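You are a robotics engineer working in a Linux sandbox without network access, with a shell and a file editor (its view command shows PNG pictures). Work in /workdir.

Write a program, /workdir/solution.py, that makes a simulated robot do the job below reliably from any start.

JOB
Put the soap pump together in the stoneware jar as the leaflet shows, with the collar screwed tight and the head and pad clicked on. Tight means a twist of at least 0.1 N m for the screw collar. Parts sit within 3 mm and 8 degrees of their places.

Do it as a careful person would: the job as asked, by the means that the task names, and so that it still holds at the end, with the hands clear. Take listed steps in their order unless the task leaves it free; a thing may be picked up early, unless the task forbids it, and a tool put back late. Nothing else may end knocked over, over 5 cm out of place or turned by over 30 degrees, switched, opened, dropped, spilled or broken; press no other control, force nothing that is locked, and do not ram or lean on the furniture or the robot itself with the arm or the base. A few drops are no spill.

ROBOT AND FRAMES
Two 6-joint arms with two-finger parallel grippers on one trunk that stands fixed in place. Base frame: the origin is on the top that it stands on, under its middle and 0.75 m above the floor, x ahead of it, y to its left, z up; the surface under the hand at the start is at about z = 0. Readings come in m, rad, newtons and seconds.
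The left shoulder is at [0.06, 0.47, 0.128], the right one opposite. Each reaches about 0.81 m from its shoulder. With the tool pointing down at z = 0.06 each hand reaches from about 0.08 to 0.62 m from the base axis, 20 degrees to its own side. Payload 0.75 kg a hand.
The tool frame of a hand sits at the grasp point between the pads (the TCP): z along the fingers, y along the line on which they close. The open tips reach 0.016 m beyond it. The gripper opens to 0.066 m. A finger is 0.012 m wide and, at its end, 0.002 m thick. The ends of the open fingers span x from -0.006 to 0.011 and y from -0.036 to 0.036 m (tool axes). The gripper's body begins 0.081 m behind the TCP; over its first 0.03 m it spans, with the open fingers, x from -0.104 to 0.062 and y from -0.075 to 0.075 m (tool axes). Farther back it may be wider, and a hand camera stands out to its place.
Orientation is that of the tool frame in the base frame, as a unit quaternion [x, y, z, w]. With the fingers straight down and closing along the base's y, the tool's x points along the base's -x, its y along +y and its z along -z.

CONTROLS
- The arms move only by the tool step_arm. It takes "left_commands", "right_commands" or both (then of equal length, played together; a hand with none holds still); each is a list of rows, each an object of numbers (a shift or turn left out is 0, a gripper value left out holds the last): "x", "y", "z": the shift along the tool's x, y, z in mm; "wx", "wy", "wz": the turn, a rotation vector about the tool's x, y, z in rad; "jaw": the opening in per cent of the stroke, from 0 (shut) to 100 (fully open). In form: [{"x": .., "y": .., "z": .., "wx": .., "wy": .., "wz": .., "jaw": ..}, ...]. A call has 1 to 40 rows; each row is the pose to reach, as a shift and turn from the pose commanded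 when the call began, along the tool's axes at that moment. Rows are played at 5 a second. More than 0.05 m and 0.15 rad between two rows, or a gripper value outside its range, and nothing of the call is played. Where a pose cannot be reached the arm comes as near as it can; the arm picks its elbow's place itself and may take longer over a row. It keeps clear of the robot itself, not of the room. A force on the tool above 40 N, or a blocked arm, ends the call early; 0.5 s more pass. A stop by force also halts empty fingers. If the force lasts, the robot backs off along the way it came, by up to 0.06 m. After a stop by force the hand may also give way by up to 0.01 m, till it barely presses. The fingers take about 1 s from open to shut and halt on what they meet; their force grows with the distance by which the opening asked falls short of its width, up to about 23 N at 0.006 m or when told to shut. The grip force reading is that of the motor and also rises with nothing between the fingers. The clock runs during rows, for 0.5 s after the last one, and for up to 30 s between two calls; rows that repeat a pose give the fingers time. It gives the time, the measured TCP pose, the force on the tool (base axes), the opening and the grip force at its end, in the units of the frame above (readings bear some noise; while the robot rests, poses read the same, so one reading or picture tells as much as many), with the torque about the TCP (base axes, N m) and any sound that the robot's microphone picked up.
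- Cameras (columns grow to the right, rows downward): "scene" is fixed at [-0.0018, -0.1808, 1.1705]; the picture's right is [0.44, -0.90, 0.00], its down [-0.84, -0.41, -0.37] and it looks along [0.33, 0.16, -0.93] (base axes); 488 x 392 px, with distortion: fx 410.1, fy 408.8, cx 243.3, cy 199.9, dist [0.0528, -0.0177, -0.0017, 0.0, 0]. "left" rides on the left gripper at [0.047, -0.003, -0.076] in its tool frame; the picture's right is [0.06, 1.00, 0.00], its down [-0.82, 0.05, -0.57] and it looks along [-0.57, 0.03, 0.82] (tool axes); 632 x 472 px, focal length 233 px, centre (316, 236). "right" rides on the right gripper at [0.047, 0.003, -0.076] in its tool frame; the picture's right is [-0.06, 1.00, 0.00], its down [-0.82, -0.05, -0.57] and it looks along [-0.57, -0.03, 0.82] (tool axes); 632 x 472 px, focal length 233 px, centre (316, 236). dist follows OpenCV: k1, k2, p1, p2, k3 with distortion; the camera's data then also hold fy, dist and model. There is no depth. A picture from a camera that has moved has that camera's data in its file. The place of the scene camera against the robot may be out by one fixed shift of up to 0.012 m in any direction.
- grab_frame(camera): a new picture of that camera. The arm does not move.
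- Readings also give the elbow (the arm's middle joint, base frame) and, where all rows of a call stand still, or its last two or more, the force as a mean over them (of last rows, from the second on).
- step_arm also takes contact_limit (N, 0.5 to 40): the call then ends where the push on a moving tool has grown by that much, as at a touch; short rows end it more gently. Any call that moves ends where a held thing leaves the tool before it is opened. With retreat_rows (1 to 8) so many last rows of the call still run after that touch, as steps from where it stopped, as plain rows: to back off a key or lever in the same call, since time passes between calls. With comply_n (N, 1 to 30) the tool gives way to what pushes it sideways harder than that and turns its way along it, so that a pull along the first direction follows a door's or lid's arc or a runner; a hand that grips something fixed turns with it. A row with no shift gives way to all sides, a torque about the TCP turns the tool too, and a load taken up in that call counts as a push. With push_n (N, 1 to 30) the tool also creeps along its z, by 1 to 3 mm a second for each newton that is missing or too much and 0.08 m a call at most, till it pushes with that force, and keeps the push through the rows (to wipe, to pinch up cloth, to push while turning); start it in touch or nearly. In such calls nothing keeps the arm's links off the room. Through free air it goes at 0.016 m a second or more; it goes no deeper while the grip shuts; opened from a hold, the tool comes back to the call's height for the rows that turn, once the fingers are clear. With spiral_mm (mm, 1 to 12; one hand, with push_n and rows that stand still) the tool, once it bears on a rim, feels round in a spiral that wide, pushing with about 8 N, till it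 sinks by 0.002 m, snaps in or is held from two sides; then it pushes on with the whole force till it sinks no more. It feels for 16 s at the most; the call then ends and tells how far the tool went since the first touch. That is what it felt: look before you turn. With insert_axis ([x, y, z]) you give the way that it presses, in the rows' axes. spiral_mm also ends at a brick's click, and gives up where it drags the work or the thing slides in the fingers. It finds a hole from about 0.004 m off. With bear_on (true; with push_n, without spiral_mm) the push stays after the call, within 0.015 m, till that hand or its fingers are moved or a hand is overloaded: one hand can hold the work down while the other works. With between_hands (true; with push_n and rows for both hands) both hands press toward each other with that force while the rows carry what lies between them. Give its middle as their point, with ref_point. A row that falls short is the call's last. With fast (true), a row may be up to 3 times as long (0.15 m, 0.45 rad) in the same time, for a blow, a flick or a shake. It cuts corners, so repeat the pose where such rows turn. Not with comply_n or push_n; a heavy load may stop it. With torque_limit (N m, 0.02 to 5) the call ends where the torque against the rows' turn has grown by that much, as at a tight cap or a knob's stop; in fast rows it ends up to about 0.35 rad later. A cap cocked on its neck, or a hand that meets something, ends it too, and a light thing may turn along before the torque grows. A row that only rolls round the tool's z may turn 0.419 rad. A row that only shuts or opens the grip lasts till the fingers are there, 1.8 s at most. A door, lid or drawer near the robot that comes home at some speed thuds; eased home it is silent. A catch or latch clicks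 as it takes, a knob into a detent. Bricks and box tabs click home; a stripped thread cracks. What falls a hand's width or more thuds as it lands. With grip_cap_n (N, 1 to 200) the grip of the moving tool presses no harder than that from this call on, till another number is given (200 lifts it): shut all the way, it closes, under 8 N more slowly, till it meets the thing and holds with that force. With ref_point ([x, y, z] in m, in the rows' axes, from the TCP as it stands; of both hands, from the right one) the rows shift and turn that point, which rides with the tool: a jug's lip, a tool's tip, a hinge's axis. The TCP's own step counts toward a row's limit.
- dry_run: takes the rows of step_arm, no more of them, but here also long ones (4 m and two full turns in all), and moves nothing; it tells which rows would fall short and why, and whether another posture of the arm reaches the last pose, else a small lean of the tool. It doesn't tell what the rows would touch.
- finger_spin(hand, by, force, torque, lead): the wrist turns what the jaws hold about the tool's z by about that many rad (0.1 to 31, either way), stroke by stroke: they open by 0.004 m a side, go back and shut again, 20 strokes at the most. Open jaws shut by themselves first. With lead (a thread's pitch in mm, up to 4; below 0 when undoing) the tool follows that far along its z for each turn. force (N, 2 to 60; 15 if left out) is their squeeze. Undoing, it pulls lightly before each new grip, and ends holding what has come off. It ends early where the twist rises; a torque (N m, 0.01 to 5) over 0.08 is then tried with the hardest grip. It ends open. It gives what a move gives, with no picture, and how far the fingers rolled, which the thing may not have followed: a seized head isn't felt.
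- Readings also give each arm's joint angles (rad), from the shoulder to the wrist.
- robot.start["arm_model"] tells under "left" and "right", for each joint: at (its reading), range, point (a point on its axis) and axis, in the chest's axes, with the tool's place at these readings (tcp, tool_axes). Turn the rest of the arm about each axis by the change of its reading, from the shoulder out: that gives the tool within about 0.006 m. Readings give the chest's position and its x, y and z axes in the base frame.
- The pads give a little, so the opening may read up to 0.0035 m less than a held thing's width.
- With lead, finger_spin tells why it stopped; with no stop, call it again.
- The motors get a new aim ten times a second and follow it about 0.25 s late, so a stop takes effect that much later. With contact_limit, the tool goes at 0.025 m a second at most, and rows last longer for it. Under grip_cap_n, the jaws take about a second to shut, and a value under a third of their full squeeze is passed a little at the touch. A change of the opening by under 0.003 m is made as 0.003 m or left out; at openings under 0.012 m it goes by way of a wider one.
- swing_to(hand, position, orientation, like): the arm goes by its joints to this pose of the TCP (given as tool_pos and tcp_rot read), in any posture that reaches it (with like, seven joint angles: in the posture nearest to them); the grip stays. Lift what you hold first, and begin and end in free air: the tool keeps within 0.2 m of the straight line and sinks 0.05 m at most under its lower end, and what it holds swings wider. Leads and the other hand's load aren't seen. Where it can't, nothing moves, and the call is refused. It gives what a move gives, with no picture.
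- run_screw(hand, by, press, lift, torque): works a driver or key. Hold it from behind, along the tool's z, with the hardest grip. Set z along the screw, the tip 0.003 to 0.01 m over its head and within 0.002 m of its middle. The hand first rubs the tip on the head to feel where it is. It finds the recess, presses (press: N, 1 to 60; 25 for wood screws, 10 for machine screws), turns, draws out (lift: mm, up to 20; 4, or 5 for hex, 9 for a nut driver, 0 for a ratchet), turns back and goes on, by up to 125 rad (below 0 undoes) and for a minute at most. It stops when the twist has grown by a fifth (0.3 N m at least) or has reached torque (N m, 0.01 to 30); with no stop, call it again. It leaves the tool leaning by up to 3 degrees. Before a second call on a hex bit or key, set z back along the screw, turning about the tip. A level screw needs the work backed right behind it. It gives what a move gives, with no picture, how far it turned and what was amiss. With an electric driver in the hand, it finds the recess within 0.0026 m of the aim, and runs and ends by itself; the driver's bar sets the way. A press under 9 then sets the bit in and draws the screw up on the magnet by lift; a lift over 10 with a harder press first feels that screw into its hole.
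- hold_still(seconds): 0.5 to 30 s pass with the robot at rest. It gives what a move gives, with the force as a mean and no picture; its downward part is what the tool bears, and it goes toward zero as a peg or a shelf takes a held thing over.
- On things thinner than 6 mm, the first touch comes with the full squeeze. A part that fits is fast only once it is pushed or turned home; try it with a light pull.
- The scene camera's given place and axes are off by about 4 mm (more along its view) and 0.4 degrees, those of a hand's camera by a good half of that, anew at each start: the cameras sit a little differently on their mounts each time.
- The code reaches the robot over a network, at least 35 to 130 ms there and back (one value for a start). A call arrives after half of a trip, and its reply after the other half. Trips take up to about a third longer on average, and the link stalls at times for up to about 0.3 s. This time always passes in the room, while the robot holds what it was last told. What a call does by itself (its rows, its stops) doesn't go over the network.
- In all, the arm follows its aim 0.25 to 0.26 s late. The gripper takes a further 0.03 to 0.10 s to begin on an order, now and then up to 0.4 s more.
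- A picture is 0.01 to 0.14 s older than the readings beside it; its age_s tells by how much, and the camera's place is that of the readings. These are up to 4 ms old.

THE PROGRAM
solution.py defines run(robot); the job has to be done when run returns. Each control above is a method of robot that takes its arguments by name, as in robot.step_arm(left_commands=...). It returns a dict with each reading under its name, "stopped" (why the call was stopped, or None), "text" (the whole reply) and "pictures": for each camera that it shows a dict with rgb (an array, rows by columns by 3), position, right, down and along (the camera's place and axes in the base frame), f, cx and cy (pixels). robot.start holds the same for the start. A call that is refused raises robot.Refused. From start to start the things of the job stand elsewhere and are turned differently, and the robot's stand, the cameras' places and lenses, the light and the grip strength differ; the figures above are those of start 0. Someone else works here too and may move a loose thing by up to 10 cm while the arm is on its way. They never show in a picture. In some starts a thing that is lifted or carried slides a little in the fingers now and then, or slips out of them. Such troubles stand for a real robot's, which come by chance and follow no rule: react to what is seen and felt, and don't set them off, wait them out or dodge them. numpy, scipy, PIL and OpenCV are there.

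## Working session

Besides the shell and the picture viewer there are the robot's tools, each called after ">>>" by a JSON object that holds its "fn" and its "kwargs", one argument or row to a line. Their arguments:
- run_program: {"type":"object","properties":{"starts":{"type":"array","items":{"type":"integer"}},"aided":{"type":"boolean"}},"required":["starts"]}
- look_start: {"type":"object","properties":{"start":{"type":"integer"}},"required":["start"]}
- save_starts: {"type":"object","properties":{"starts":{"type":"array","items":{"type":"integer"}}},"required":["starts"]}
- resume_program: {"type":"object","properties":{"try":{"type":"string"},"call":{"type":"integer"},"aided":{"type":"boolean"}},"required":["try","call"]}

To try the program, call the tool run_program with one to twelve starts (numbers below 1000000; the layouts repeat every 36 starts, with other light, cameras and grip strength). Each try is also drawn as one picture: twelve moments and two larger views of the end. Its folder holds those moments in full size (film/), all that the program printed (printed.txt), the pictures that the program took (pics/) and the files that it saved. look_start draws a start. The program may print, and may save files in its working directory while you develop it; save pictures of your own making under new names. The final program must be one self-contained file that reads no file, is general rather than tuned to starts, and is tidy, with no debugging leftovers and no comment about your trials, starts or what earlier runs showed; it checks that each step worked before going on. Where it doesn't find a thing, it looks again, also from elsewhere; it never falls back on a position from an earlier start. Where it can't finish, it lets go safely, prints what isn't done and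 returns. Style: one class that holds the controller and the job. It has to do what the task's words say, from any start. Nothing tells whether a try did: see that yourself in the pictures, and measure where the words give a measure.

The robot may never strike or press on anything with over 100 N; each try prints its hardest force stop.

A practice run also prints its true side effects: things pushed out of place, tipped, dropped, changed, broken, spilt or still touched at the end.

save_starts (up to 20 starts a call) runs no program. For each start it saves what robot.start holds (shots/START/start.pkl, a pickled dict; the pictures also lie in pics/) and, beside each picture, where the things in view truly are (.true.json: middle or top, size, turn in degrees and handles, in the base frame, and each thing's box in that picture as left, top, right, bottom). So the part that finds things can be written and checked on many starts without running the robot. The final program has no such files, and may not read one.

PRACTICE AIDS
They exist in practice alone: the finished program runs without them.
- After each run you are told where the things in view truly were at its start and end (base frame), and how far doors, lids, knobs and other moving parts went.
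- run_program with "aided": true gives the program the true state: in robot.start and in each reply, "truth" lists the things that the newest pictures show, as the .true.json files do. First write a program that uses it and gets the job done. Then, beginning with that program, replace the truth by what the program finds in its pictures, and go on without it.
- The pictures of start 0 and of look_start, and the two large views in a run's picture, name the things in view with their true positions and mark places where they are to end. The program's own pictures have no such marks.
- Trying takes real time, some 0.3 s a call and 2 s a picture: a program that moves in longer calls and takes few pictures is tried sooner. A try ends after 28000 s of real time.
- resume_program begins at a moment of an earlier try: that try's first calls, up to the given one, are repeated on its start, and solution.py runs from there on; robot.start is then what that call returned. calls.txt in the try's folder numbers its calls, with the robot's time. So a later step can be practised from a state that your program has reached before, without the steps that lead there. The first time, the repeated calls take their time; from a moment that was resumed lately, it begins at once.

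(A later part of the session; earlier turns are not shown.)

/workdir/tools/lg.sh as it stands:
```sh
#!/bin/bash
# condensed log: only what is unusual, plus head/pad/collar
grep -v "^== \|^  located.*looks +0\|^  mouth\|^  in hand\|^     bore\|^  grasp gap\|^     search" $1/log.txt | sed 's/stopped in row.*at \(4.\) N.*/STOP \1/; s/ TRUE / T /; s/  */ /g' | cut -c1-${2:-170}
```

```bash
cd /workdir
sed -n '/press spring call 383/,/TROUBLE call 409/p' runs/026_start12/log.txt | cut -c1-170; grep -m3 "inspect spring" runs/026_start12/log.txt; sed -n '383,396p' runs/026_start12/calls.txt | tr '\n' ';'; echo; sed -n '/>> seal/,/ck barrel/p' runs/026_start5/log.txt | cut -c1-150 | grep -v "@";  sed -n '/>> collar/,/ck collar/p' runs/026_start5/log.txt | cut -c1-250 | grep -v "^==\|TROUBLE"
```

```text
  press spring call 383
      139.8@2 132.8@3 127.3@2 127.0@7 124.8@8 122.8@12 122.6@19 141.0@-4
     bore [35 35 35 33 27 23 20 17] 1.58
  inspect spring True [-0.2  0.5 81. ] tilt 0 yaw  0.16+0.04 n83 TRUE c[3. 6.] foot 121 tilt 161 yaw -64.0
== ck spring 394
>> piston call 394 t=871 real 1532
  plan piston lean 0 slant 0 
     [397 step_arm] ['heard: thud, thud']
!! TROUBLE call 409 RuntimeError: the jar is not to be seen < ['fetch', 'check_jar'] TRUE c[-54. -86.] foot 0 tilt 0 yaw -90.0
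  inspect spring True [ -1.2   1.  100. ] tilt 1 yaw  0.56+0.16 n140 TRUE c[-1.  0.] foot 81 tilt 178 yaw -81.0
  inspect spring True [ -1.3   1.  103.3] tilt 1 yaw  0.58+0.23 n152 TRUE c[-1.  0.] foot 81 tilt 178 yaw -81.0
  inspect spring True [ -1.2   1.1 104. ] tilt 1 yaw  0.63+0.23 n155 TRUE c[-1.  0.] foot 81 tilt 178 yaw -81.0
383 852.8 s grab_frame;384 856.8 s step_arm;385 858.0 s step_arm;386 859.2 s step_arm;387 860.8 s step_arm;388 862.4 s step_arm;389 864.0 s step_arm;390 865.6 s step_arm;391 867.3 s step_arm;392 867.4 s grab_frame;393 871.4 s step_arm;394 871.5 s grab_frame;395 883.0 s step_arm;396 883.1 s grab_frame;
>> seal call 15 t=43 real 77
  plan seal lean -15 slant 13 
  confirm seal True [-0.6  0.5 -0.7] tilt 0 0.61+0.56
  grasp gap 4.4 [1.5 0.  0. ] call 23
  in hand [ 2.   0.2 -0.5] [ 1  6 -3] 0.50
  mouth [ -0.   0. 118.] 0.00 call 26
  led (-0.4 -0.6) (-0.3 -0.9) (-0.2 -0.5) 1/4 2/7 2/10 (-0.3 0.3) 2/4 3/7
  inspect seal True [  0.6   0.  116. ] tilt 3 yaw  0.63+0.51 n427 TRUE c[ 0. -1.] foot 115 tilt 2 yaw -64.0
  press seal call 40
  inspect seal True [  0.2  -0.1 113.2] tilt 1 yaw  0.57+0.54 n424 TRUE c[ 0. -1.] foot 113 tilt 0 yaw -64.0
  press seal call 50
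  inspect seal True [  0.2  -0.4 113.1] tilt 2 yaw  0.56+0.55 n419 TRUE c[ 0. -1.] foot 113 tilt 0 yaw -64.0
  press seal call 60
  inspect seal True [  0.3  -0.  112.6] tilt 1 yaw  0.59+0.49 n420 TRUE c[ 0. -1.] foot 112 tilt 1 yaw -64.0
  press seal call 70
  inspect seal True [  0.4  -0.3 112.1] tilt 1 yaw  0.54+0.51 n428 TRUE c[0. 0.] foot 112 tilt 0 yaw -64.0
== ck seal 80
>> barrel call 80 t=208 real 314
  plan barrel lean 0 slant 3 
  confirm barrel True [ 1.4 -1.5 -0.6] tilt 0 0.59+0.64
  grasp gap 34.3 [-0.8  0.  -0.4] call 87
  in hand [0.8 0.1 0.3] [1 0 0] 0.63
  mouth [  0.2  -0.3 123.2] 0.56 call 89
  led (-1.1 -0.2) (-1.3 0.4) 5/4 9/9 13/14 16/19 26/24 29/29 34/34 40/39 44/44 49/49 53/54 55/56
  inspect barrel True [ 0.8  0.4 64. ] tilt 1 yaw  0.52+0.51 n257 TRUE c[0. 1.] foot 63 tilt 2 yaw -122.0
  press barrel call 108
  inspect barrel True [ 0.1 -0.6 62.4] tilt 1 yaw  0.56+0.30 n228 TRUE c[0. 0.] foot 62 tilt 0 yaw -122.0
== ck barrel 118
>> collar call 439 t=908 real 1550
  plan collar lean 0 slant 2 
  confirm collar True [ 0.6  0.1 -0.5] tilt 0 0.60+0.76
  grasp gap 44.2 [-0.4  0.   0.3] call 448
  in hand [-0.6  1.3 -0. ] [ 0 -1  0] 0.57
  mouth [  1.9  -3.4 171. ] 0.45 call 450
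  led (-0.0 -0.3) (0.6 -0.3) 4/4 8/9 12/14 19/19 24/24 28/29 34/34 39/39 44/44 49/49 52/54 58/58
  inspect collar True [  0.2  -0.8 114. ] tilt 7 yaw  0.39+0.39 n159 TRUE c[-1.  2.] foot 111 tilt 8 yaw -81.0
  screw collar call 480
     twist 4/7 2/4 9/6 9/9
     twist 8/11 7/9 5/9 3/8 5/0 5/5 7/7 5/9 5/4 6/6 4/6 5/8 7/12 10/5 6/4 5/7 7/10 9/6 6/10 9/8 6/5 7/3 14/11 12/14
     jar [0.331, 0.218] -90.0
     twist 7/6 11/7 12/9 10/8 12/7 10/11 10/13 9/10 10/6 6/8 10/9 9/5 9/10 6/5 5/5 6/0 11/8 7/9 10/5 7/8 11/9 3/8 5/9 6/6
     jar [0.328, 0.218] -96.0
     twist 11/5 12/2 13/8 8/4 8/0 8/5 9/7 10/7 9/8 7/9 8/10 9/6 9/9 10/4 10/10 9/0 11/8 8/9 5/7 8/2 8/5 8/6 9/6 14/6
     jar [0.317, 0.211] -169.0
     twist 9/6 7/3 11/4 10/9 5/6 6/8 6/5 7/3 11/4 7/3 6/4 6/0 7/3 10/4 6/1 7/3 9/4 10/4 6/0 7/5 13/4 4/5 7/8 7/3
     jar [0.337, 0.218] 88.0
  inspect collar True [  0.   -0.1 106.3] tilt 2 yaw  0.62+0.40 n211 TRUE c[0. 0.] foot 107 tilt 0 yaw 78.0
  screw collar call 631
     twist 10/1 8/2 10/3 2/0
     twist 9/6 7/0 7/2 9/6 8/5 8/0 4/5 5/5 6/4 8/2 9/4 9/3 11/0 13/3 17/6 19/4 28/10 28/7
     jar [0.334, 0.212] 47.0
  inspect collar True [  0.5   0.1 105.5] tilt 1 yaw  0.56+0.39 n212 TRUE c[0. 0.] foot 105 tilt 0 yaw -119.0
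```

View /workdir/runs/026_start5/sheet0.png

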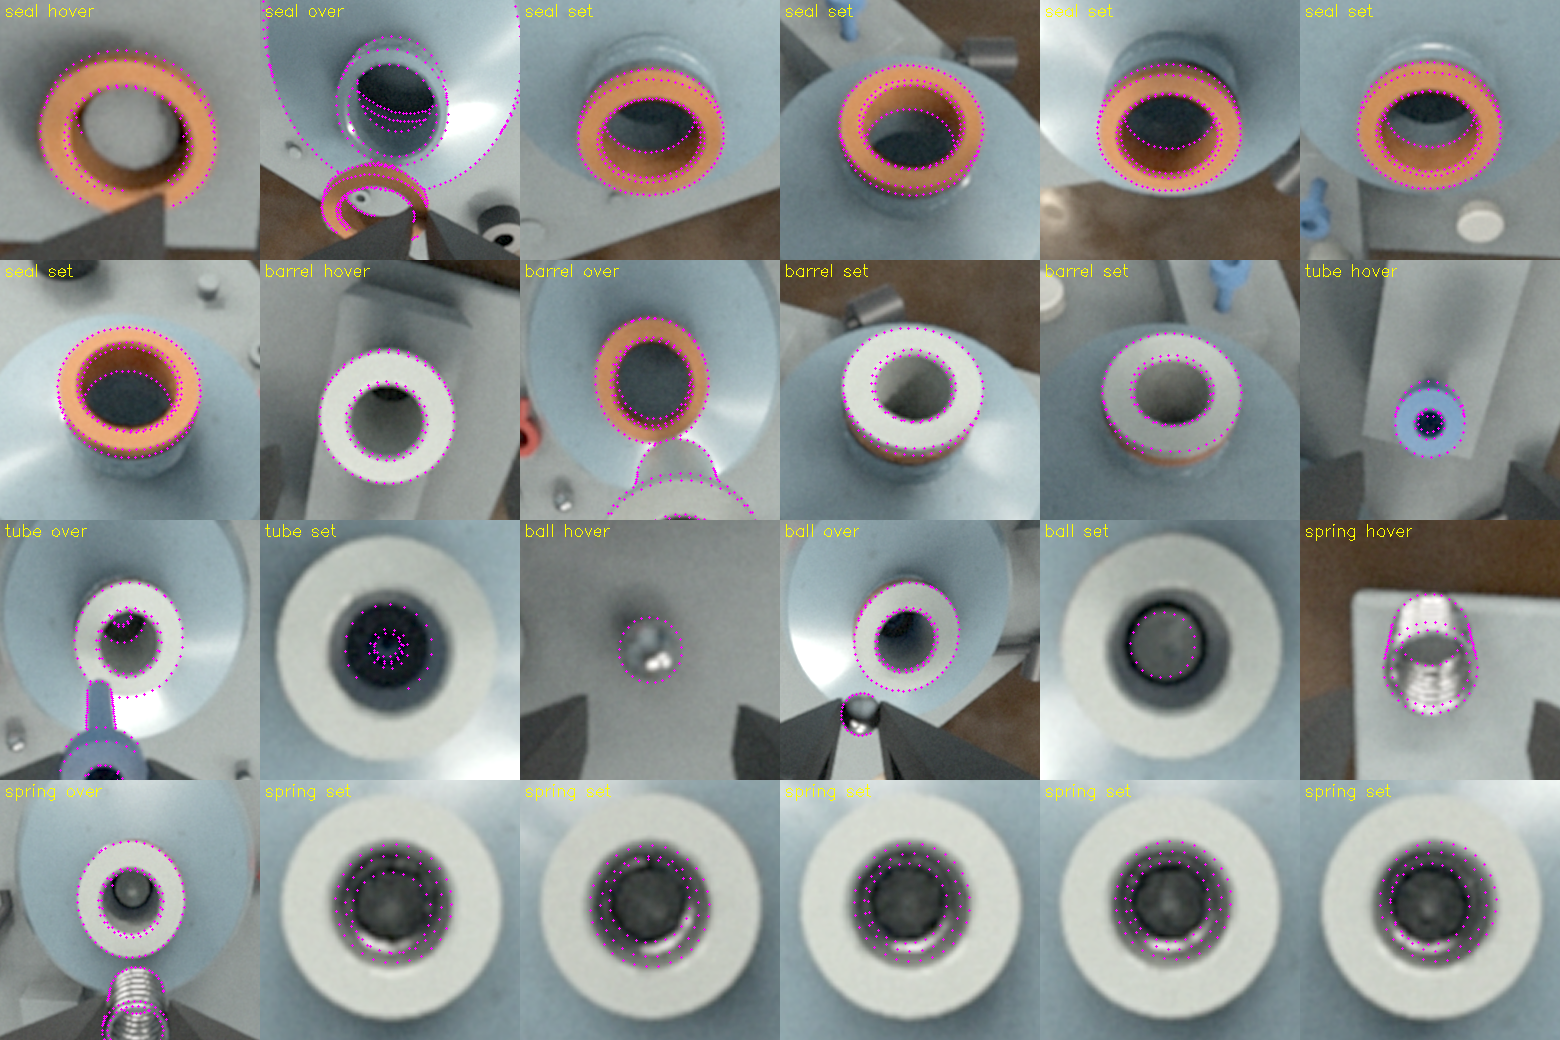

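```bash
cd /workdir; ls; wc -l src/*.py dev.py tools/*
```

```text
pics
runs
shots
solution.py
src
src_old
start0
tools
view
    297 src/arm.py
    138 src/dev.py
     36 src/devlib.py
     85 src/exp.py
    299 src/find.py
    355 src/geom.py
    483 src/job.py
    107 src/parts.py
      0 tools/__pycache__
     13 tools/an1.py
     17 tools/an2.py
     17 tools/an3.py
     12 tools/an4.py
     54 tools/an5.py
     31 tools/an6.py
     17 tools/an7.py
     44 tools/ba.py
     71 tools/ba2.py
     57 tools/dev.py
      5 tools/ed.py
     46 tools/kin.py
     20 tools/layouts.py
      3 tools/lg.sh
      7 tools/mont.py
     29 tools/shapefit.py
      3 tools/stub.py
      9 tools/sv.py
     14 tools/tab.py
     16 tools/tri.py
    182 tools/vis.py
   2467 total
wc: tools/__pycache__: Is a directory
```

```bash
cd /workdir; cat src/geom.py src/parts.py
```

```text
"""Put the soap pump together in the stoneware jar, using the left arm and its hand camera."""
import re
from contextlib import suppress
from types import SimpleNamespace as Record

import cv2
import numpy as np
from scipy.spatial import ConvexHull
from scipy.spatial.transform import Rotation

MM = 1e-3
UP = np.array([0., 0., 1.])


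# ---------------------------------------------------------------- poses (4 x 4 matrices)

def pose(shift=(0, 0, 0), turn=(0, 0, 0)):
    """Pose from a shift and a rotation vector."""
    T = np.eye(4)
    T[:3, :3] = cv2.Rodrigues(np.array(turn, float))[0]
    T[:3, 3] = shift
    return T


def apply(T, points):
    moved = np.atleast_2d(points) @ np.swapaxes(T[..., :3, :3], -1, -2) + T[..., None, :3, 3]
    return moved[..., 0, :] if np.ndim(points) == 1 else moved


def offset(A, B):
    """Shift and rotation vector that lead from pose B to pose A."""
    turn = A[..., :3, :3] @ np.swapaxes(B[..., :3, :3], -1, -2)
    sine = (turn - np.swapaxes(turn, -1, -2))[..., (2, 0, 1), (1, 2, 0)]
    angle = np.arctan2(np.linalg.norm(sine, axis=-1), np.trace(turn, axis1=-2, axis2=-1) - 1)
    return np.concatenate([A[..., :3, 3] - B[..., :3, 3], unit(sine) * angle[..., None]], -1)


def nudged(T, step):
    """The pose shifted by step[:3] and turned about its own origin by step[3:]."""
    out = pose(T[:3, 3] + step[:3], step[3:])
    out[:3, :3] = out[:3, :3] @ T[:3, :3]
    return out


def raised(T, height):
    return pose(UP * height) @ T


def turned(angle, about=2):
    return pose(turn=np.eye(3)[about] * angle)


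def unit(v):
    return v / np.maximum(np.linalg.norm(v, axis=-1, keepdims=True), 1e-12)


inv = np.linalg.inv


# ---------------------------------------------------------------- shapes (given in mm)

def lathe(profile, shift=(0, 0, 0), turn=(0, 0, 0)):
    """Solid of revolution; the (radius, height) profile goes up the outer wall first."""
    return Record(kind='lathe', profile=np.array(profile, float) * MM, T=pose(np.array(shift) * MM, turn))


def sphere(radius, shift):
    return Record(kind='sphere', radius=radius * MM, T=pose(np.array(shift) * MM))


def hull(corners, lines=()):
    corners = np.array(corners, float) * MM
    planes = np.unique(ConvexHull(corners).equations.round(9), axis=0)
    return Record(kind='hull', corners=corners, planes=planes, lines=np.array(lines, float) * MM, T=np.eye(4))


def block(x, y, z):
    corners = [(a, b, c) for a in x for b in y for c in z]
    lines = [(corners[i], corners[i | bit]) for i in range(8) for bit in (1, 2, 4) if not i & bit]
    return hull(corners, lines)


def piece_edges(piece, eye, step):
    """Points and tangents on the creases and on the outline of a piece seen from the eye."""
    found = []

    def line(a, b):
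        count = int(np.clip(np.linalg.norm(b - a) / step, 1, 80))
        found.append((a + (b - a) * (np.arange(count)[:, None] + .5) / count, np.tile(unit(b - a), (count, 1))))

    def circle(centre, radius, u, v):
        count = int(np.clip(2 * np.pi * radius / step, 12, 120))
        angle = np.arange(count)[:, None] * 2 * np.pi / count
        cos, sin = np.cos(angle), np.sin(angle)
        found.append((centre + radius * (u * cos + v * sin), v * cos - u * sin))

    if piece.kind == 'hull':
        for a, b in piece.lines:
            line(a, b)
    elif piece.kind == 'sphere':
        share = min(piece.radius ** 2 / (eye @ eye), 1)
        u = unit(np.cross(eye, (.3, .5, .8)))
        circle(eye * share, piece.radius * np.sqrt(1 - share), u, np.cross(unit(eye), u))
    else:
        for radius, height in np.unique(piece.profile, axis=0):
            if radius:
                circle(UP * height, radius, *np.eye(3)[:2])
        bearing, distance = np.arctan2(eye[1], eye[0]), np.hypot(eye[0], eye[1])
        for (r1, z1), (r2, z2) in zip(piece.profile[:-1], piece.profile[1:]):
            if z2 > z1 and abs(reach := r1 + (r2 - r1) / (z2 - z1) * (eye[2] - z1)) < distance:
                for angle in bearing + np.arccos(reach / distance) * np.array([1, -1]):
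                    out = np.array([np.cos(angle), np.sin(angle), 0])
                    line(r1 * out + z1 * UP, r2 * out + z2 * UP)
    if not found:
        return np.zeros((0, 3)), np.zeros((0, 3))
    return tuple(np.concatenate(column) for column in zip(*found))


def piece_hits(piece, eye, rays):
    """Distance along each unit ray from the eye to the piece, infinite where it misses."""
    with np.errstate(all='ignore'):
        if piece.kind == 'hull':
            slope = rays @ piece.planes[:, :3].T
            cut = -(piece.planes[:, :3] @ eye + piece.planes[:, 3]) / slope
            enter, leave = np.where(slope < 0, cut, -np.inf).max(1), np.where(slope > 0, cut, np.inf).min(1)
            return np.where((enter < leave) & (enter > 0), enter, np.inf)
        along = rays @ eye
        if piece.kind == 'sphere':
            return np.nan_to_num(-along - np.sqrt(along ** 2 - eye @ eye + piece.radius ** 2), nan=np.inf)
        out = np.full(len(rays), np.inf)
        near = eye @ eye - along ** 2 < (piece.profile ** 2).sum(1).max()
        if near.any():
            (r1, z1), (dr, dz) = piece.profile[:-1].T, np.diff(piece.profile, axis=0).T
            dx, dy, up = rays[near].T[:, :, None]
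            a, b = r1 * dz + (eye[2] - z1) * dr, up * dr
            root = dz * np.sqrt((a * dx - b * eye[0]) ** 2 + (a * dy - b * eye[1]) ** 2
                                - (dz * (eye[0] * dy - eye[1] * dx)) ** 2)
            half = dz ** 2 * (eye[0] * dx + eye[1] * dy) - a * b
            cut = (np.array([root, -root]) - half) / (dz ** 2 * (dx * dx + dy * dy) - b * b)
            r, z = np.hypot(eye[0] + cut * dx, eye[1] + cut * dy) - r1, eye[2] + cut * up - z1
            share = (r * dr + z * dz) / (dr * dr + dz * dz)
            on_wall = (cut > 0) & (share >= 0) & (share <= 1) & (np.abs(r * dz - z * dr) < 1e-9)
            out[near] = np.where(on_wall, cut, np.inf).min((0, 2))
        return out


def hits(things, eye, rays):
    """Distance along each ray to the nearest of the things."""
    out = np.full(len(rays), np.inf)
    for thing in things:
        for piece in thing.shape:
            T = thing.T @ piece.T
            out = np.minimum(out, piece_hits(piece, (eye - T[:3, 3]) @ T[:3, :3], rays @ T[:3, :3]))
    return out


def gap_to(things, points):
    """Rough signed distance from each point to the things, with their hollows filled."""
    out = np.full(points.shape[:-1], np.inf)
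    for thing in things:
        for piece in thing.shape:
            T = thing.T @ piece.T
            local = (points - T[:3, 3]) @ T[:3, :3]
            if piece.kind == 'hull':
                out = np.minimum(out, (local @ piece.planes[:, :3].T + piece.planes[:, 3]).max(-1))
            elif piece.kind == 'sphere':
                out = np.minimum(out, np.linalg.norm(local, axis=-1) - piece.radius)
            else:
                radius, height = np.hypot(local[..., 0], local[..., 1]), local[..., 2]
                for (r1, z1), (r2, z2) in zip(piece.profile[:-1], piece.profile[1:]):
                    if z2 > z1:
                        side = (radius - np.interp(height, (z1, z2), (r1, r2))) * (z2 - z1) / np.hypot(r2 - r1, z2 - z1)
                        out = np.minimum(out, np.maximum(side, np.maximum(z1 - height, height - z2)))
    return out


def finger_shape(opening, margin=0.):
    """The two wedge fingers in the tool frame, for an opening in metres."""
    front, back, front_root, back_root = np.array([[9, 0, 15.5], [-1.3, -.1, 15.4], [18, 19.06, -28.5], [-17.8, 4.54, -28.5]])
    wedge = [(x, y, 15.5 + margin) for x in (-1.3 - margin, 9 + margin) for y in (-margin, .3 + margin)]
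    wedge += [(x, y, -74.5) for x in (-35 - margin, 27.4 + margin) for y in (9.2 - margin, 39 + margin)]
    slide = [(x, y, z) for x in (-31, 32) for y in (9, 70) for z in (-74.5, -49.5)]
    lines = np.array([(front, back), (front, front_root), (back, back_root)])
    half, pieces = np.array([0, opening / 2 / MM, 0]), []
    for side in ((1, 1, 1), (1, -1, 1)):
        pieces += [hull((wedge + half) * side, (lines + half) * side), hull((slide + half) * side)]
    return pieces


# ---------------------------------------------------------------- pictures and edge fitting

def make_view(picture):
    """A picture with its camera pose; the square root evens out the noise of dark and bright."""
    rgb, f, cx, cy = (picture[key] for key in ('rgb', 'f', 'cx', 'cy'))
    if 'dist' in picture:
        given, square = (np.array([[f, 0, cx], [0, fy, cy], [0, 0, 1]]) for fy in (picture['fy'], f))
        rgb = cv2.undistort(rgb, given, np.array(picture['dist'], float), None, square)
    T = pose(picture['position'])
    u, _, v = np.linalg.svd(np.c_[picture['right'], picture['down'], picture['along']])
    T[:3, :3] = u @ v
    image = cv2.GaussianBlur(np.sqrt(rgb.astype(np.float32) + 4) * 16, (0, 0), .7)
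    return Record(rgb=rgb, image=image, glitter=glitter_of(image), T=T, f=f, centre=np.array([cx, cy]) - .5, hand=[], load=[], covered=None)


def glitter_of(image):
    """Strength of small spots and corners, which straight edges lack."""
    return np.sqrt(np.maximum(cv2.cornerMinEigenVal(image.mean(-1), 5), 0))


def project(view, points):
    local = (points - view.T[:3, 3]) @ view.T[:3, :3]
    return local[..., :2] / np.maximum(local[..., 2:], 1e-3) * view.f + view.centre


def rays_through(view, pixels):
    flat = (pixels - view.centre) / view.f
    return unit(np.concatenate([flat, np.ones_like(flat[..., :1])], -1) @ view.T[:3, :3].T)


def in_frame(view, pixels, border=3):
    return (pixels > border).all(-1) & (pixels < np.array(view.rgb.shape[1::-1]) - border - 1).all(-1)


def sample(image, pixels):
    pixels = pixels.astype(np.float32)
    return cv2.remap(image, pixels[..., 0], pixels[..., 1], cv2.INTER_LINEAR, borderMode=cv2.BORDER_REPLICATE)


def visible_edges(view, thing, others=(), spacing=3):
    """The thing's edge points that the view shows, with pixel normals and their pull in space."""
    eye, found = view.T[:3, 3], []
    for piece in thing.shape:
        T = thing.T @ piece.T
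        local = (eye - T[:3, 3]) @ T[:3, :3]
        points, tangents = piece_edges(piece, local, spacing * max(np.linalg.norm(local), .05) / view.f)
        found.append((apply(T, points), tangents @ T[:3, :3].T))
    points, tangents = (np.concatenate(column) for column in zip(*found))
    total = len(points)
    keep = in_frame(view, project(view, points))
    points, tangents = points[keep], tangents[keep]
    distance = np.linalg.norm(points - eye, axis=1)
    keep = hits([thing, *others], eye, (points - eye) / distance[:, None]) > distance - .6 * MM
    points, tangents = points[keep], tangents[keep]
    pixels = project(view, points)
    along = unit(project(view, points + tangents * 1e-5) - pixels)
    normals = np.c_[-along[:, 1], along[:, 0]]
    local = (points - eye) @ view.T[:3, :3]
    pull = np.c_[normals, -(normals * local[:, :2]).sum(1) / local[:, 2]] * (view.f / local[:, 2:])
    return Record(points=points, pixels=pixels, normals=normals, pull=pull @ view.T[:3, :3].T, total=total)


def edge_peaks(view, edges, reach):
    """Offsets and weights of the picture's edges that cross each edge normal within reach pixels."""
    steps = np.arange(-reach - .5, reach + .51, .5)
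    if not len(edges.pixels):
        return np.zeros((0, len(steps) - 4)), np.zeros((0, len(steps) - 4))
    across = edges.pixels[:, None] + steps[:, None] * edges.normals[:, None]
    along = (edges.normals[:, ::-1] * (1, -1))[:, None]
    profile = sum(sample(view.image, across + side * along) for side in (-1, 0, 1)) / 3
    slope = np.linalg.norm(profile[:, 2:] - profile[:, :-2], axis=2)
    before, here, after = slope[:, :-2], slope[:, 1:-1], slope[:, 2:]
    peak = (here > before) & (here >= after) & (here > 1.5)
    shift = .25 * (before - after) / np.minimum(before - 2 * here + after, -1e-6)
    return steps[2:-2] + np.where(peak, shift, 0), np.where(peak, here ** 2 / (here ** 2 + 36), 0)


def solve_edges(slopes, offsets, weights, prior, expected, blur):
    """Robust step that lays edge points on picture edges; also its information and each point's support."""
    step = np.zeros(slopes.shape[1])
    for _ in range(40):
        near = weights * np.exp(-.5 * ((offsets - (slopes @ step)[:, None]) / blur) ** 2)
        support = near.sum(1)
        trust = support / (support + .08) / max(blur, 1) ** 2
        target = (near * offsets).sum(1) / np.maximum(support, 1e-12)
        information = (slopes.T * trust) @ slopes
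        before, step = step, np.linalg.solve(information + prior, slopes.T @ (trust * target) + prior @ expected)
        if blur <= .7 and np.abs(slopes @ (step - before)).max(initial=0) < .01:
            break
        blur = max(.7, blur * .8)
    return step, information, np.minimum(support, 1)


def fit(thing, views, spread, others=(), reaches=(8, 4, 2), spacing=3, floor=None):
    """Move the thing onto its edges in the views, held to where it is by the spread (6 x 6 or 6 sigmas).

    With floor, which gives the height of points over their support, the thing is also made to rest on that.
    Sets its score, the mean support of its edge points, and how many of them were in sight."""
    held, start = inv(spread if np.ndim(spread) == 2 else np.diag(np.square(spread))), thing.T
    for reach in reaches:
        rows, prior, expected = [], held, offset(start, thing.T)
        for view in views:
            edges = visible_edges(view, thing, [*others, *view.hand], spacing)
            slopes = np.c_[edges.pull, np.cross(edges.points - thing.T[:3, 3], edges.pull)]
            rows.append((slopes, *edge_peaks(view, edges, reach)))
        if floor:
            points = apply(thing.T, thing.outline)
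            heights = floor(points) / (.15 * MM)
            slope = np.r_[UP, np.cross(points[heights.argmin()] - thing.T[:3, 3], UP)] / (.15 * MM)
            prior = held + np.outer(slope, slope)
            expected = np.linalg.solve(prior, held @ expected - slope * heights.min())
        step, information, support = solve_edges(*map(np.concatenate, zip(*rows)), prior, expected, reach / 2)
        thing.T = nudged(thing.T, step)
    thing.score, thing.seen = support.sum() / (len(support) + 5), len(support)
    return thing


def outline(shape):
    """Points spread over the creases and walls of a shape."""
    eyes = np.array([(1, 0, 0), (0, 1, 0), (.7, .7, 0), (.7, -.7, 0), (0, 0, 1)])
    points = np.vstack([apply(piece.T, piece_edges(piece, eye, 6 * MM)[0]) for piece in shape for eye in eyes])
    return np.unique(points.round(4), axis=0)


def best_of(things):
    return max(things, key=lambda thing: thing.score)


def peaks(values, count, apart):
    """Indices of the highest local maxima of a map that lie some cells apart."""
    values = values.astype(np.float32)
    top = np.argwhere(values >= cv2.dilate(values, np.ones((2 * apart + 1,) * 2, np.uint8)))
    return [tuple(index) for index in top[np.argsort(-values[tuple(top.T)])[:count]]]


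def flat(shift, turn):
    """Spread of a thing that stands flat on its support."""
    return [shift, shift, 1e-5, 1e-5, 1e-5, turn]


def spread_about(frame, sigmas, T):
    """Spread of the pose T of a thing that may shift along, and turn about, the axes of a frame."""
    effect = np.kron(np.eye(2), frame[:3, :3])
    effect[:3, 3:] = np.cross(frame[:3, :3].T, (T - frame)[:3, 3]).T
    return effect * np.square(sigmas) @ effect.T


def variant(thing, T):
    """A copy of the thing at another pose."""
    return Record(**{**vars(thing), 'T': T})


def tilt(T):
    return np.arccos(np.clip(T[..., 2, 2], -1, 1))


def heading(T):
    return np.arctan2(T[..., 1, 0], T[..., 0, 0])


def wrapped(angle):
    return (angle + np.pi) % (2 * np.pi) - np.pi


def angles(step, start=0, stop=360):
    return np.radians(np.arange(start, stop, step))
from geom import *
#--
# ---------------------------------------------------------------- the things of the job

BOARD_TOP = 7 * MM
BOARD_HALF = np.array([135, 195]) * MM
PEGS = [(-95, 85, 4.3, 12), (-100, 15, 4.4, 12), (-100, -50, 8.9, 12.9), (-95, -105, 6.1, 16), (75, -132.6, 4.5, 15),
        (-95, 155, 10.5, 15)]
BOARD = [block((-135, 135), (-195, 195), (0, 6.5)), block((55, 95), (80.5, 185.5), (7, 42.5)),
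         *(lathe([(radius, 7), (radius, top), (0, top)], (x, y, 0)) for x, y, radius, top in PEGS)]
JAR = [lathe([(48, 0), (52, 4.8), (52, 83.6), (46.1, 97.1), (18.6, 104.1), (18.6, 118), (14.8, 118), (14.8, 98)])]
JAR_RADIUS = 52 * MM
THREAD_PITCH = 3.75 * MM
TIGHT_TWIST = .13

# Each part stands on the origin of its own frame, the way up it is built in; tab and spout point along x.
SHAPES = dict(
    seal=[lathe([(12.7, 0), (13.4, 0), (14.6, 1.5), (14.6, 7.3), (18.5, 7.3), (18.5, 11.8), (13.6, 11.8), (12.7, 10.8), (12.7, 0)])],
    barrel=[lathe([(4.5, 0), (7, 0), (12.3, 10), (12.3, 60), (18.2, 60), (18.2, 64), (11, 64), (10.1, 63), (10.1, 10), (4.5, 4)])],
    tube=[lathe([(0, 0), (4, 0), (4, 58), (9.75, 58), (9.75, 66), (4.35, 66), (3.4, 63), (3.4, 50)])],
    ball=[sphere(7, (0, 0, 7))],
    spring=[lathe([(9.5, 0), (9.5, 28), (7.9, 28), (7.9, 0), (9.5, 0)])],
    piston=[lathe([(0, 0), (10, 0), (10, 10.2), (6.05, 10.2), (6.05, 60.7), (4.8, 62), (0, 62)])],
    guide=[lathe([(9.7, 0), (9.7, 5.3), (16.1, 5.3), (16.1, 9), (9.9, 9), (9.9, 18.2), (9.1, 19), (6.2, 19), (6.2, 0), (9.7, 0)])],
    collar=[lathe([(22.4, 0), (22.4, 27), (10.35, 27), (10.35, 25), (19.5, 25), (19.5, 0), (22.4, 0)])],
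    sleeve=[lathe([(11.1, 0), (11.1, 14), (6.2, 14), (6.2, 0), (11.1, 0)]), block((10.9, 22), (-1.9, 1.9), (0, 14))],
    head=[lathe([(7.2, 0), (12, 0), (12, 27), (11, 28), (4.5, 28), (4.5, 33), (0, 33), (0, 17), (6, 17), (6, 1.2), (7.2, 0)]),
          lathe([(4.1, 11), (4.1, 42)], (0, 0, 21.8), (0, np.pi / 2, 0)),
          lathe([(4.1, 0), (4.1, 10.3), (0, 10.3)], (42, 0, 21.8), (0, np.radians(139), 0))],
    pad=[lathe([(5, 6), (5, 0), (15, 0), (15, 9.8), (13.2, 11), (0, 11)])])

# Colours, against that of the board: red and blue tint, their spread, and the range of lightness.
COLOURS = dict(orange=(.27, -.24, .05, -.5, .2), blue=(-.16, .14, .04, -.5, .3), yellow=(.09, -.32, .07, -.5, .3),
               green=(-.23, -.16, .06, -.8, .2), red=(.52, -.06, .1, -.9, .2), white=(.02, -.02, .025, .12, 1),
               black=(.015, .005, .035, -2, -.27), steel=(.01, 0, .06, -2, 1))

# The leaflet's order. Lengths in mm: the heights and the width at which a part is gripped; the height of its foot
# over the jar's when seated; how deep it is led into or onto its base, and how nearly it is aimed; the jaw opening
# and the height on the part for pressing it; last, the most force in N that it is pressed home with, if it needs that.
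STEPS = [
    # name     colour    grip     width base      seat lead aim  press       force
    ('seal',   'orange', (11.2,), 6,    'jar',    110, 4,   .6,  (28, 11.8), 22),
    ('barrel', 'white',  (63,),   36.4, 'seal',   62,  56,  2,   (27, 64),   18),
    ('tube',   'blue',   (66,),   19.5, 'barrel', 15,  60,  2,   (8, 66),    0),
    ('ball',   'steel',  (7,),    14,   'barrel', 78,  4,   1.5, None,       0),
    ('spring', 'steel',  (21,),   19,   'barrel', 81,  14,  .7,  (15, 28),   0),
    ('piston', 'yellow', (52,),   12,   'barrel', 109, 7,   .7,  (4, 62),    31),
    ('guide',  'green',  (16,),   19.8, 'piston', 121, 48,  .6,  (24, 9),    0),
    ('collar', 'black',  (19,),   44.8, 'piston', 106, 58,  2,   None,       0),
    ('sleeve', 'red',    (9,),    22.2, 'piston', 140, 29,  .6,  (15, 14),   0),
    ('head',   'black',  (7, 10), 24,   'piston', 154, 11,  .6,  (13, 28),   31),
    ('pad',    'white',  (8,),    30,   'head',   182, 2.5, .5,  (13, 11),   31)]
SEAL_WALL = 15.2 * MM

# Hand camera in the tool frame, and the middle between the ends of the fingers.
MOUNT = pose(np.array([45.9, -2.7, -75.4]) * MM, (-.4905, -.46166, 1.45962))
TIP = np.array([3.8, 0, 15.5]) * MM
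TOOL_DOWN = pose(turn=(0, np.pi, 0))
FULL_OPENING = 66 * MM
JOINTS = [0, 1, 3, 4, 5, 6]
JOINT_STIFFNESS = 180
HOVER = pose((0, 0, -35 * MM))


def make_part(name, colour, grip, width, base, seat, lead, aim, press, force):
    points = outline(SHAPES[name])
    low, high = points.min(0), points.max(0)
    part = Record(name=name, shape=SHAPES[name], outline=points, middle=(low + high) / 2, height=high[2], colour=colour,
                  grip_heights=np.array(grip) * MM, width=width * MM, base=base, seat=seat * MM, lead=lead * MM, aim=aim * MM,
                  press=press and np.array(press) * MM, force=force, keyed=len(SHAPES[name]) > 1,
                  aside=SEAL_WALL * (name == 'seal'), sunk=name in ('tube', 'ball', 'spring'), snaps=name in ('head', 'pad'),
                  T=None, grip=None, since=0, on_jar=False, pressed=0, tries=0, clicks=0, tight=False)

    cloud = np.random.default_rng(0).uniform(low, high, (3000, 3))
    part.body = cloud[gap_to([variant(part, np.eye(4))], cloud) < 0][:60]

    # Holds are tool poses in the part's frame: one row for each spin about its axis, one column for each style.
    styles = np.array([(lean, height, depth) for lean in angles(15, -165, 181) for height in part.grip_heights for depth in (3 * MM, 5 * MM)])
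    holds = np.array([pose(UP * height) @ TOOL_DOWN @ turned(lean, 1) @ pose((0, part.aside, depth) - TIP) for lean, height, depth in styles])
    part.holds = np.array([turned(spin) @ holds for spin in angles(10)])
    part.leans, part.shallow = styles[:, 0], styles[:, 2] < 4 * MM
    touching = gap_to([variant(part, np.eye(4))], apply(part.holds, hand_points(part.width + MM)[:90])).min(-1) < 0
    part.fouls = touching & (name != 'seal')
    return part


def label_pattern():
    """The word on the jar's wall, with a margin: one column for each degree, one row for each mm from 60 down to 31."""
    letters = []
    for letter in 'SOAP':
        drawn = cv2.putText(np.zeros((120, 120), np.uint8), letter, (10, 100), cv2.FONT_HERSHEY_SIMPLEX, 3.5, 255, 14)
        x, y, width, height = cv2.boundingRect(drawn)
        letters.append(np.pad(cv2.resize(drawn[y:y + height, x:x + width], (16, 16), interpolation=cv2.INTER_AREA), ((7, 7), (1, 0))))
    return cv2.GaussianBlur(np.pad(np.hstack(letters), ((0, 0), (5, 6))).astype(np.float32), (0, 0), 1)


def hand_points(opening):
    """Points on the fingers, the gripper's body and the wrist, in the tool frame."""
    points = []
    for back in (0, 2, 5, 9, 14, 20, 28, 38, 50, 65, 80):
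        for across in np.linspace(0, 1, 3 + back // 20):
            x, thick = -1.3 - .375 * back + across * (10.3 + .58 * back), 1.5 + back * (.1 + .33 * across ** .5)
            points += [(x, side * (opening / MM / 2 + y), 15.5 - back) for side in (1, -1) for y in (.1 * back, thick)]
    points += [(x, y, -81) for x in np.linspace(-104, 62, 10) for y in np.linspace(-75, 75, 9)]
    points += [(x, y, z) for x in (-104, -50, 0, 62) for y in np.linspace(-75, 75, 5) for z in (-110, -140)]
    points += [(x, y, z) for x in (-40, 40) for y in (-40, 40) for z in (-180, -230)]
    return np.array(points) * MM
```

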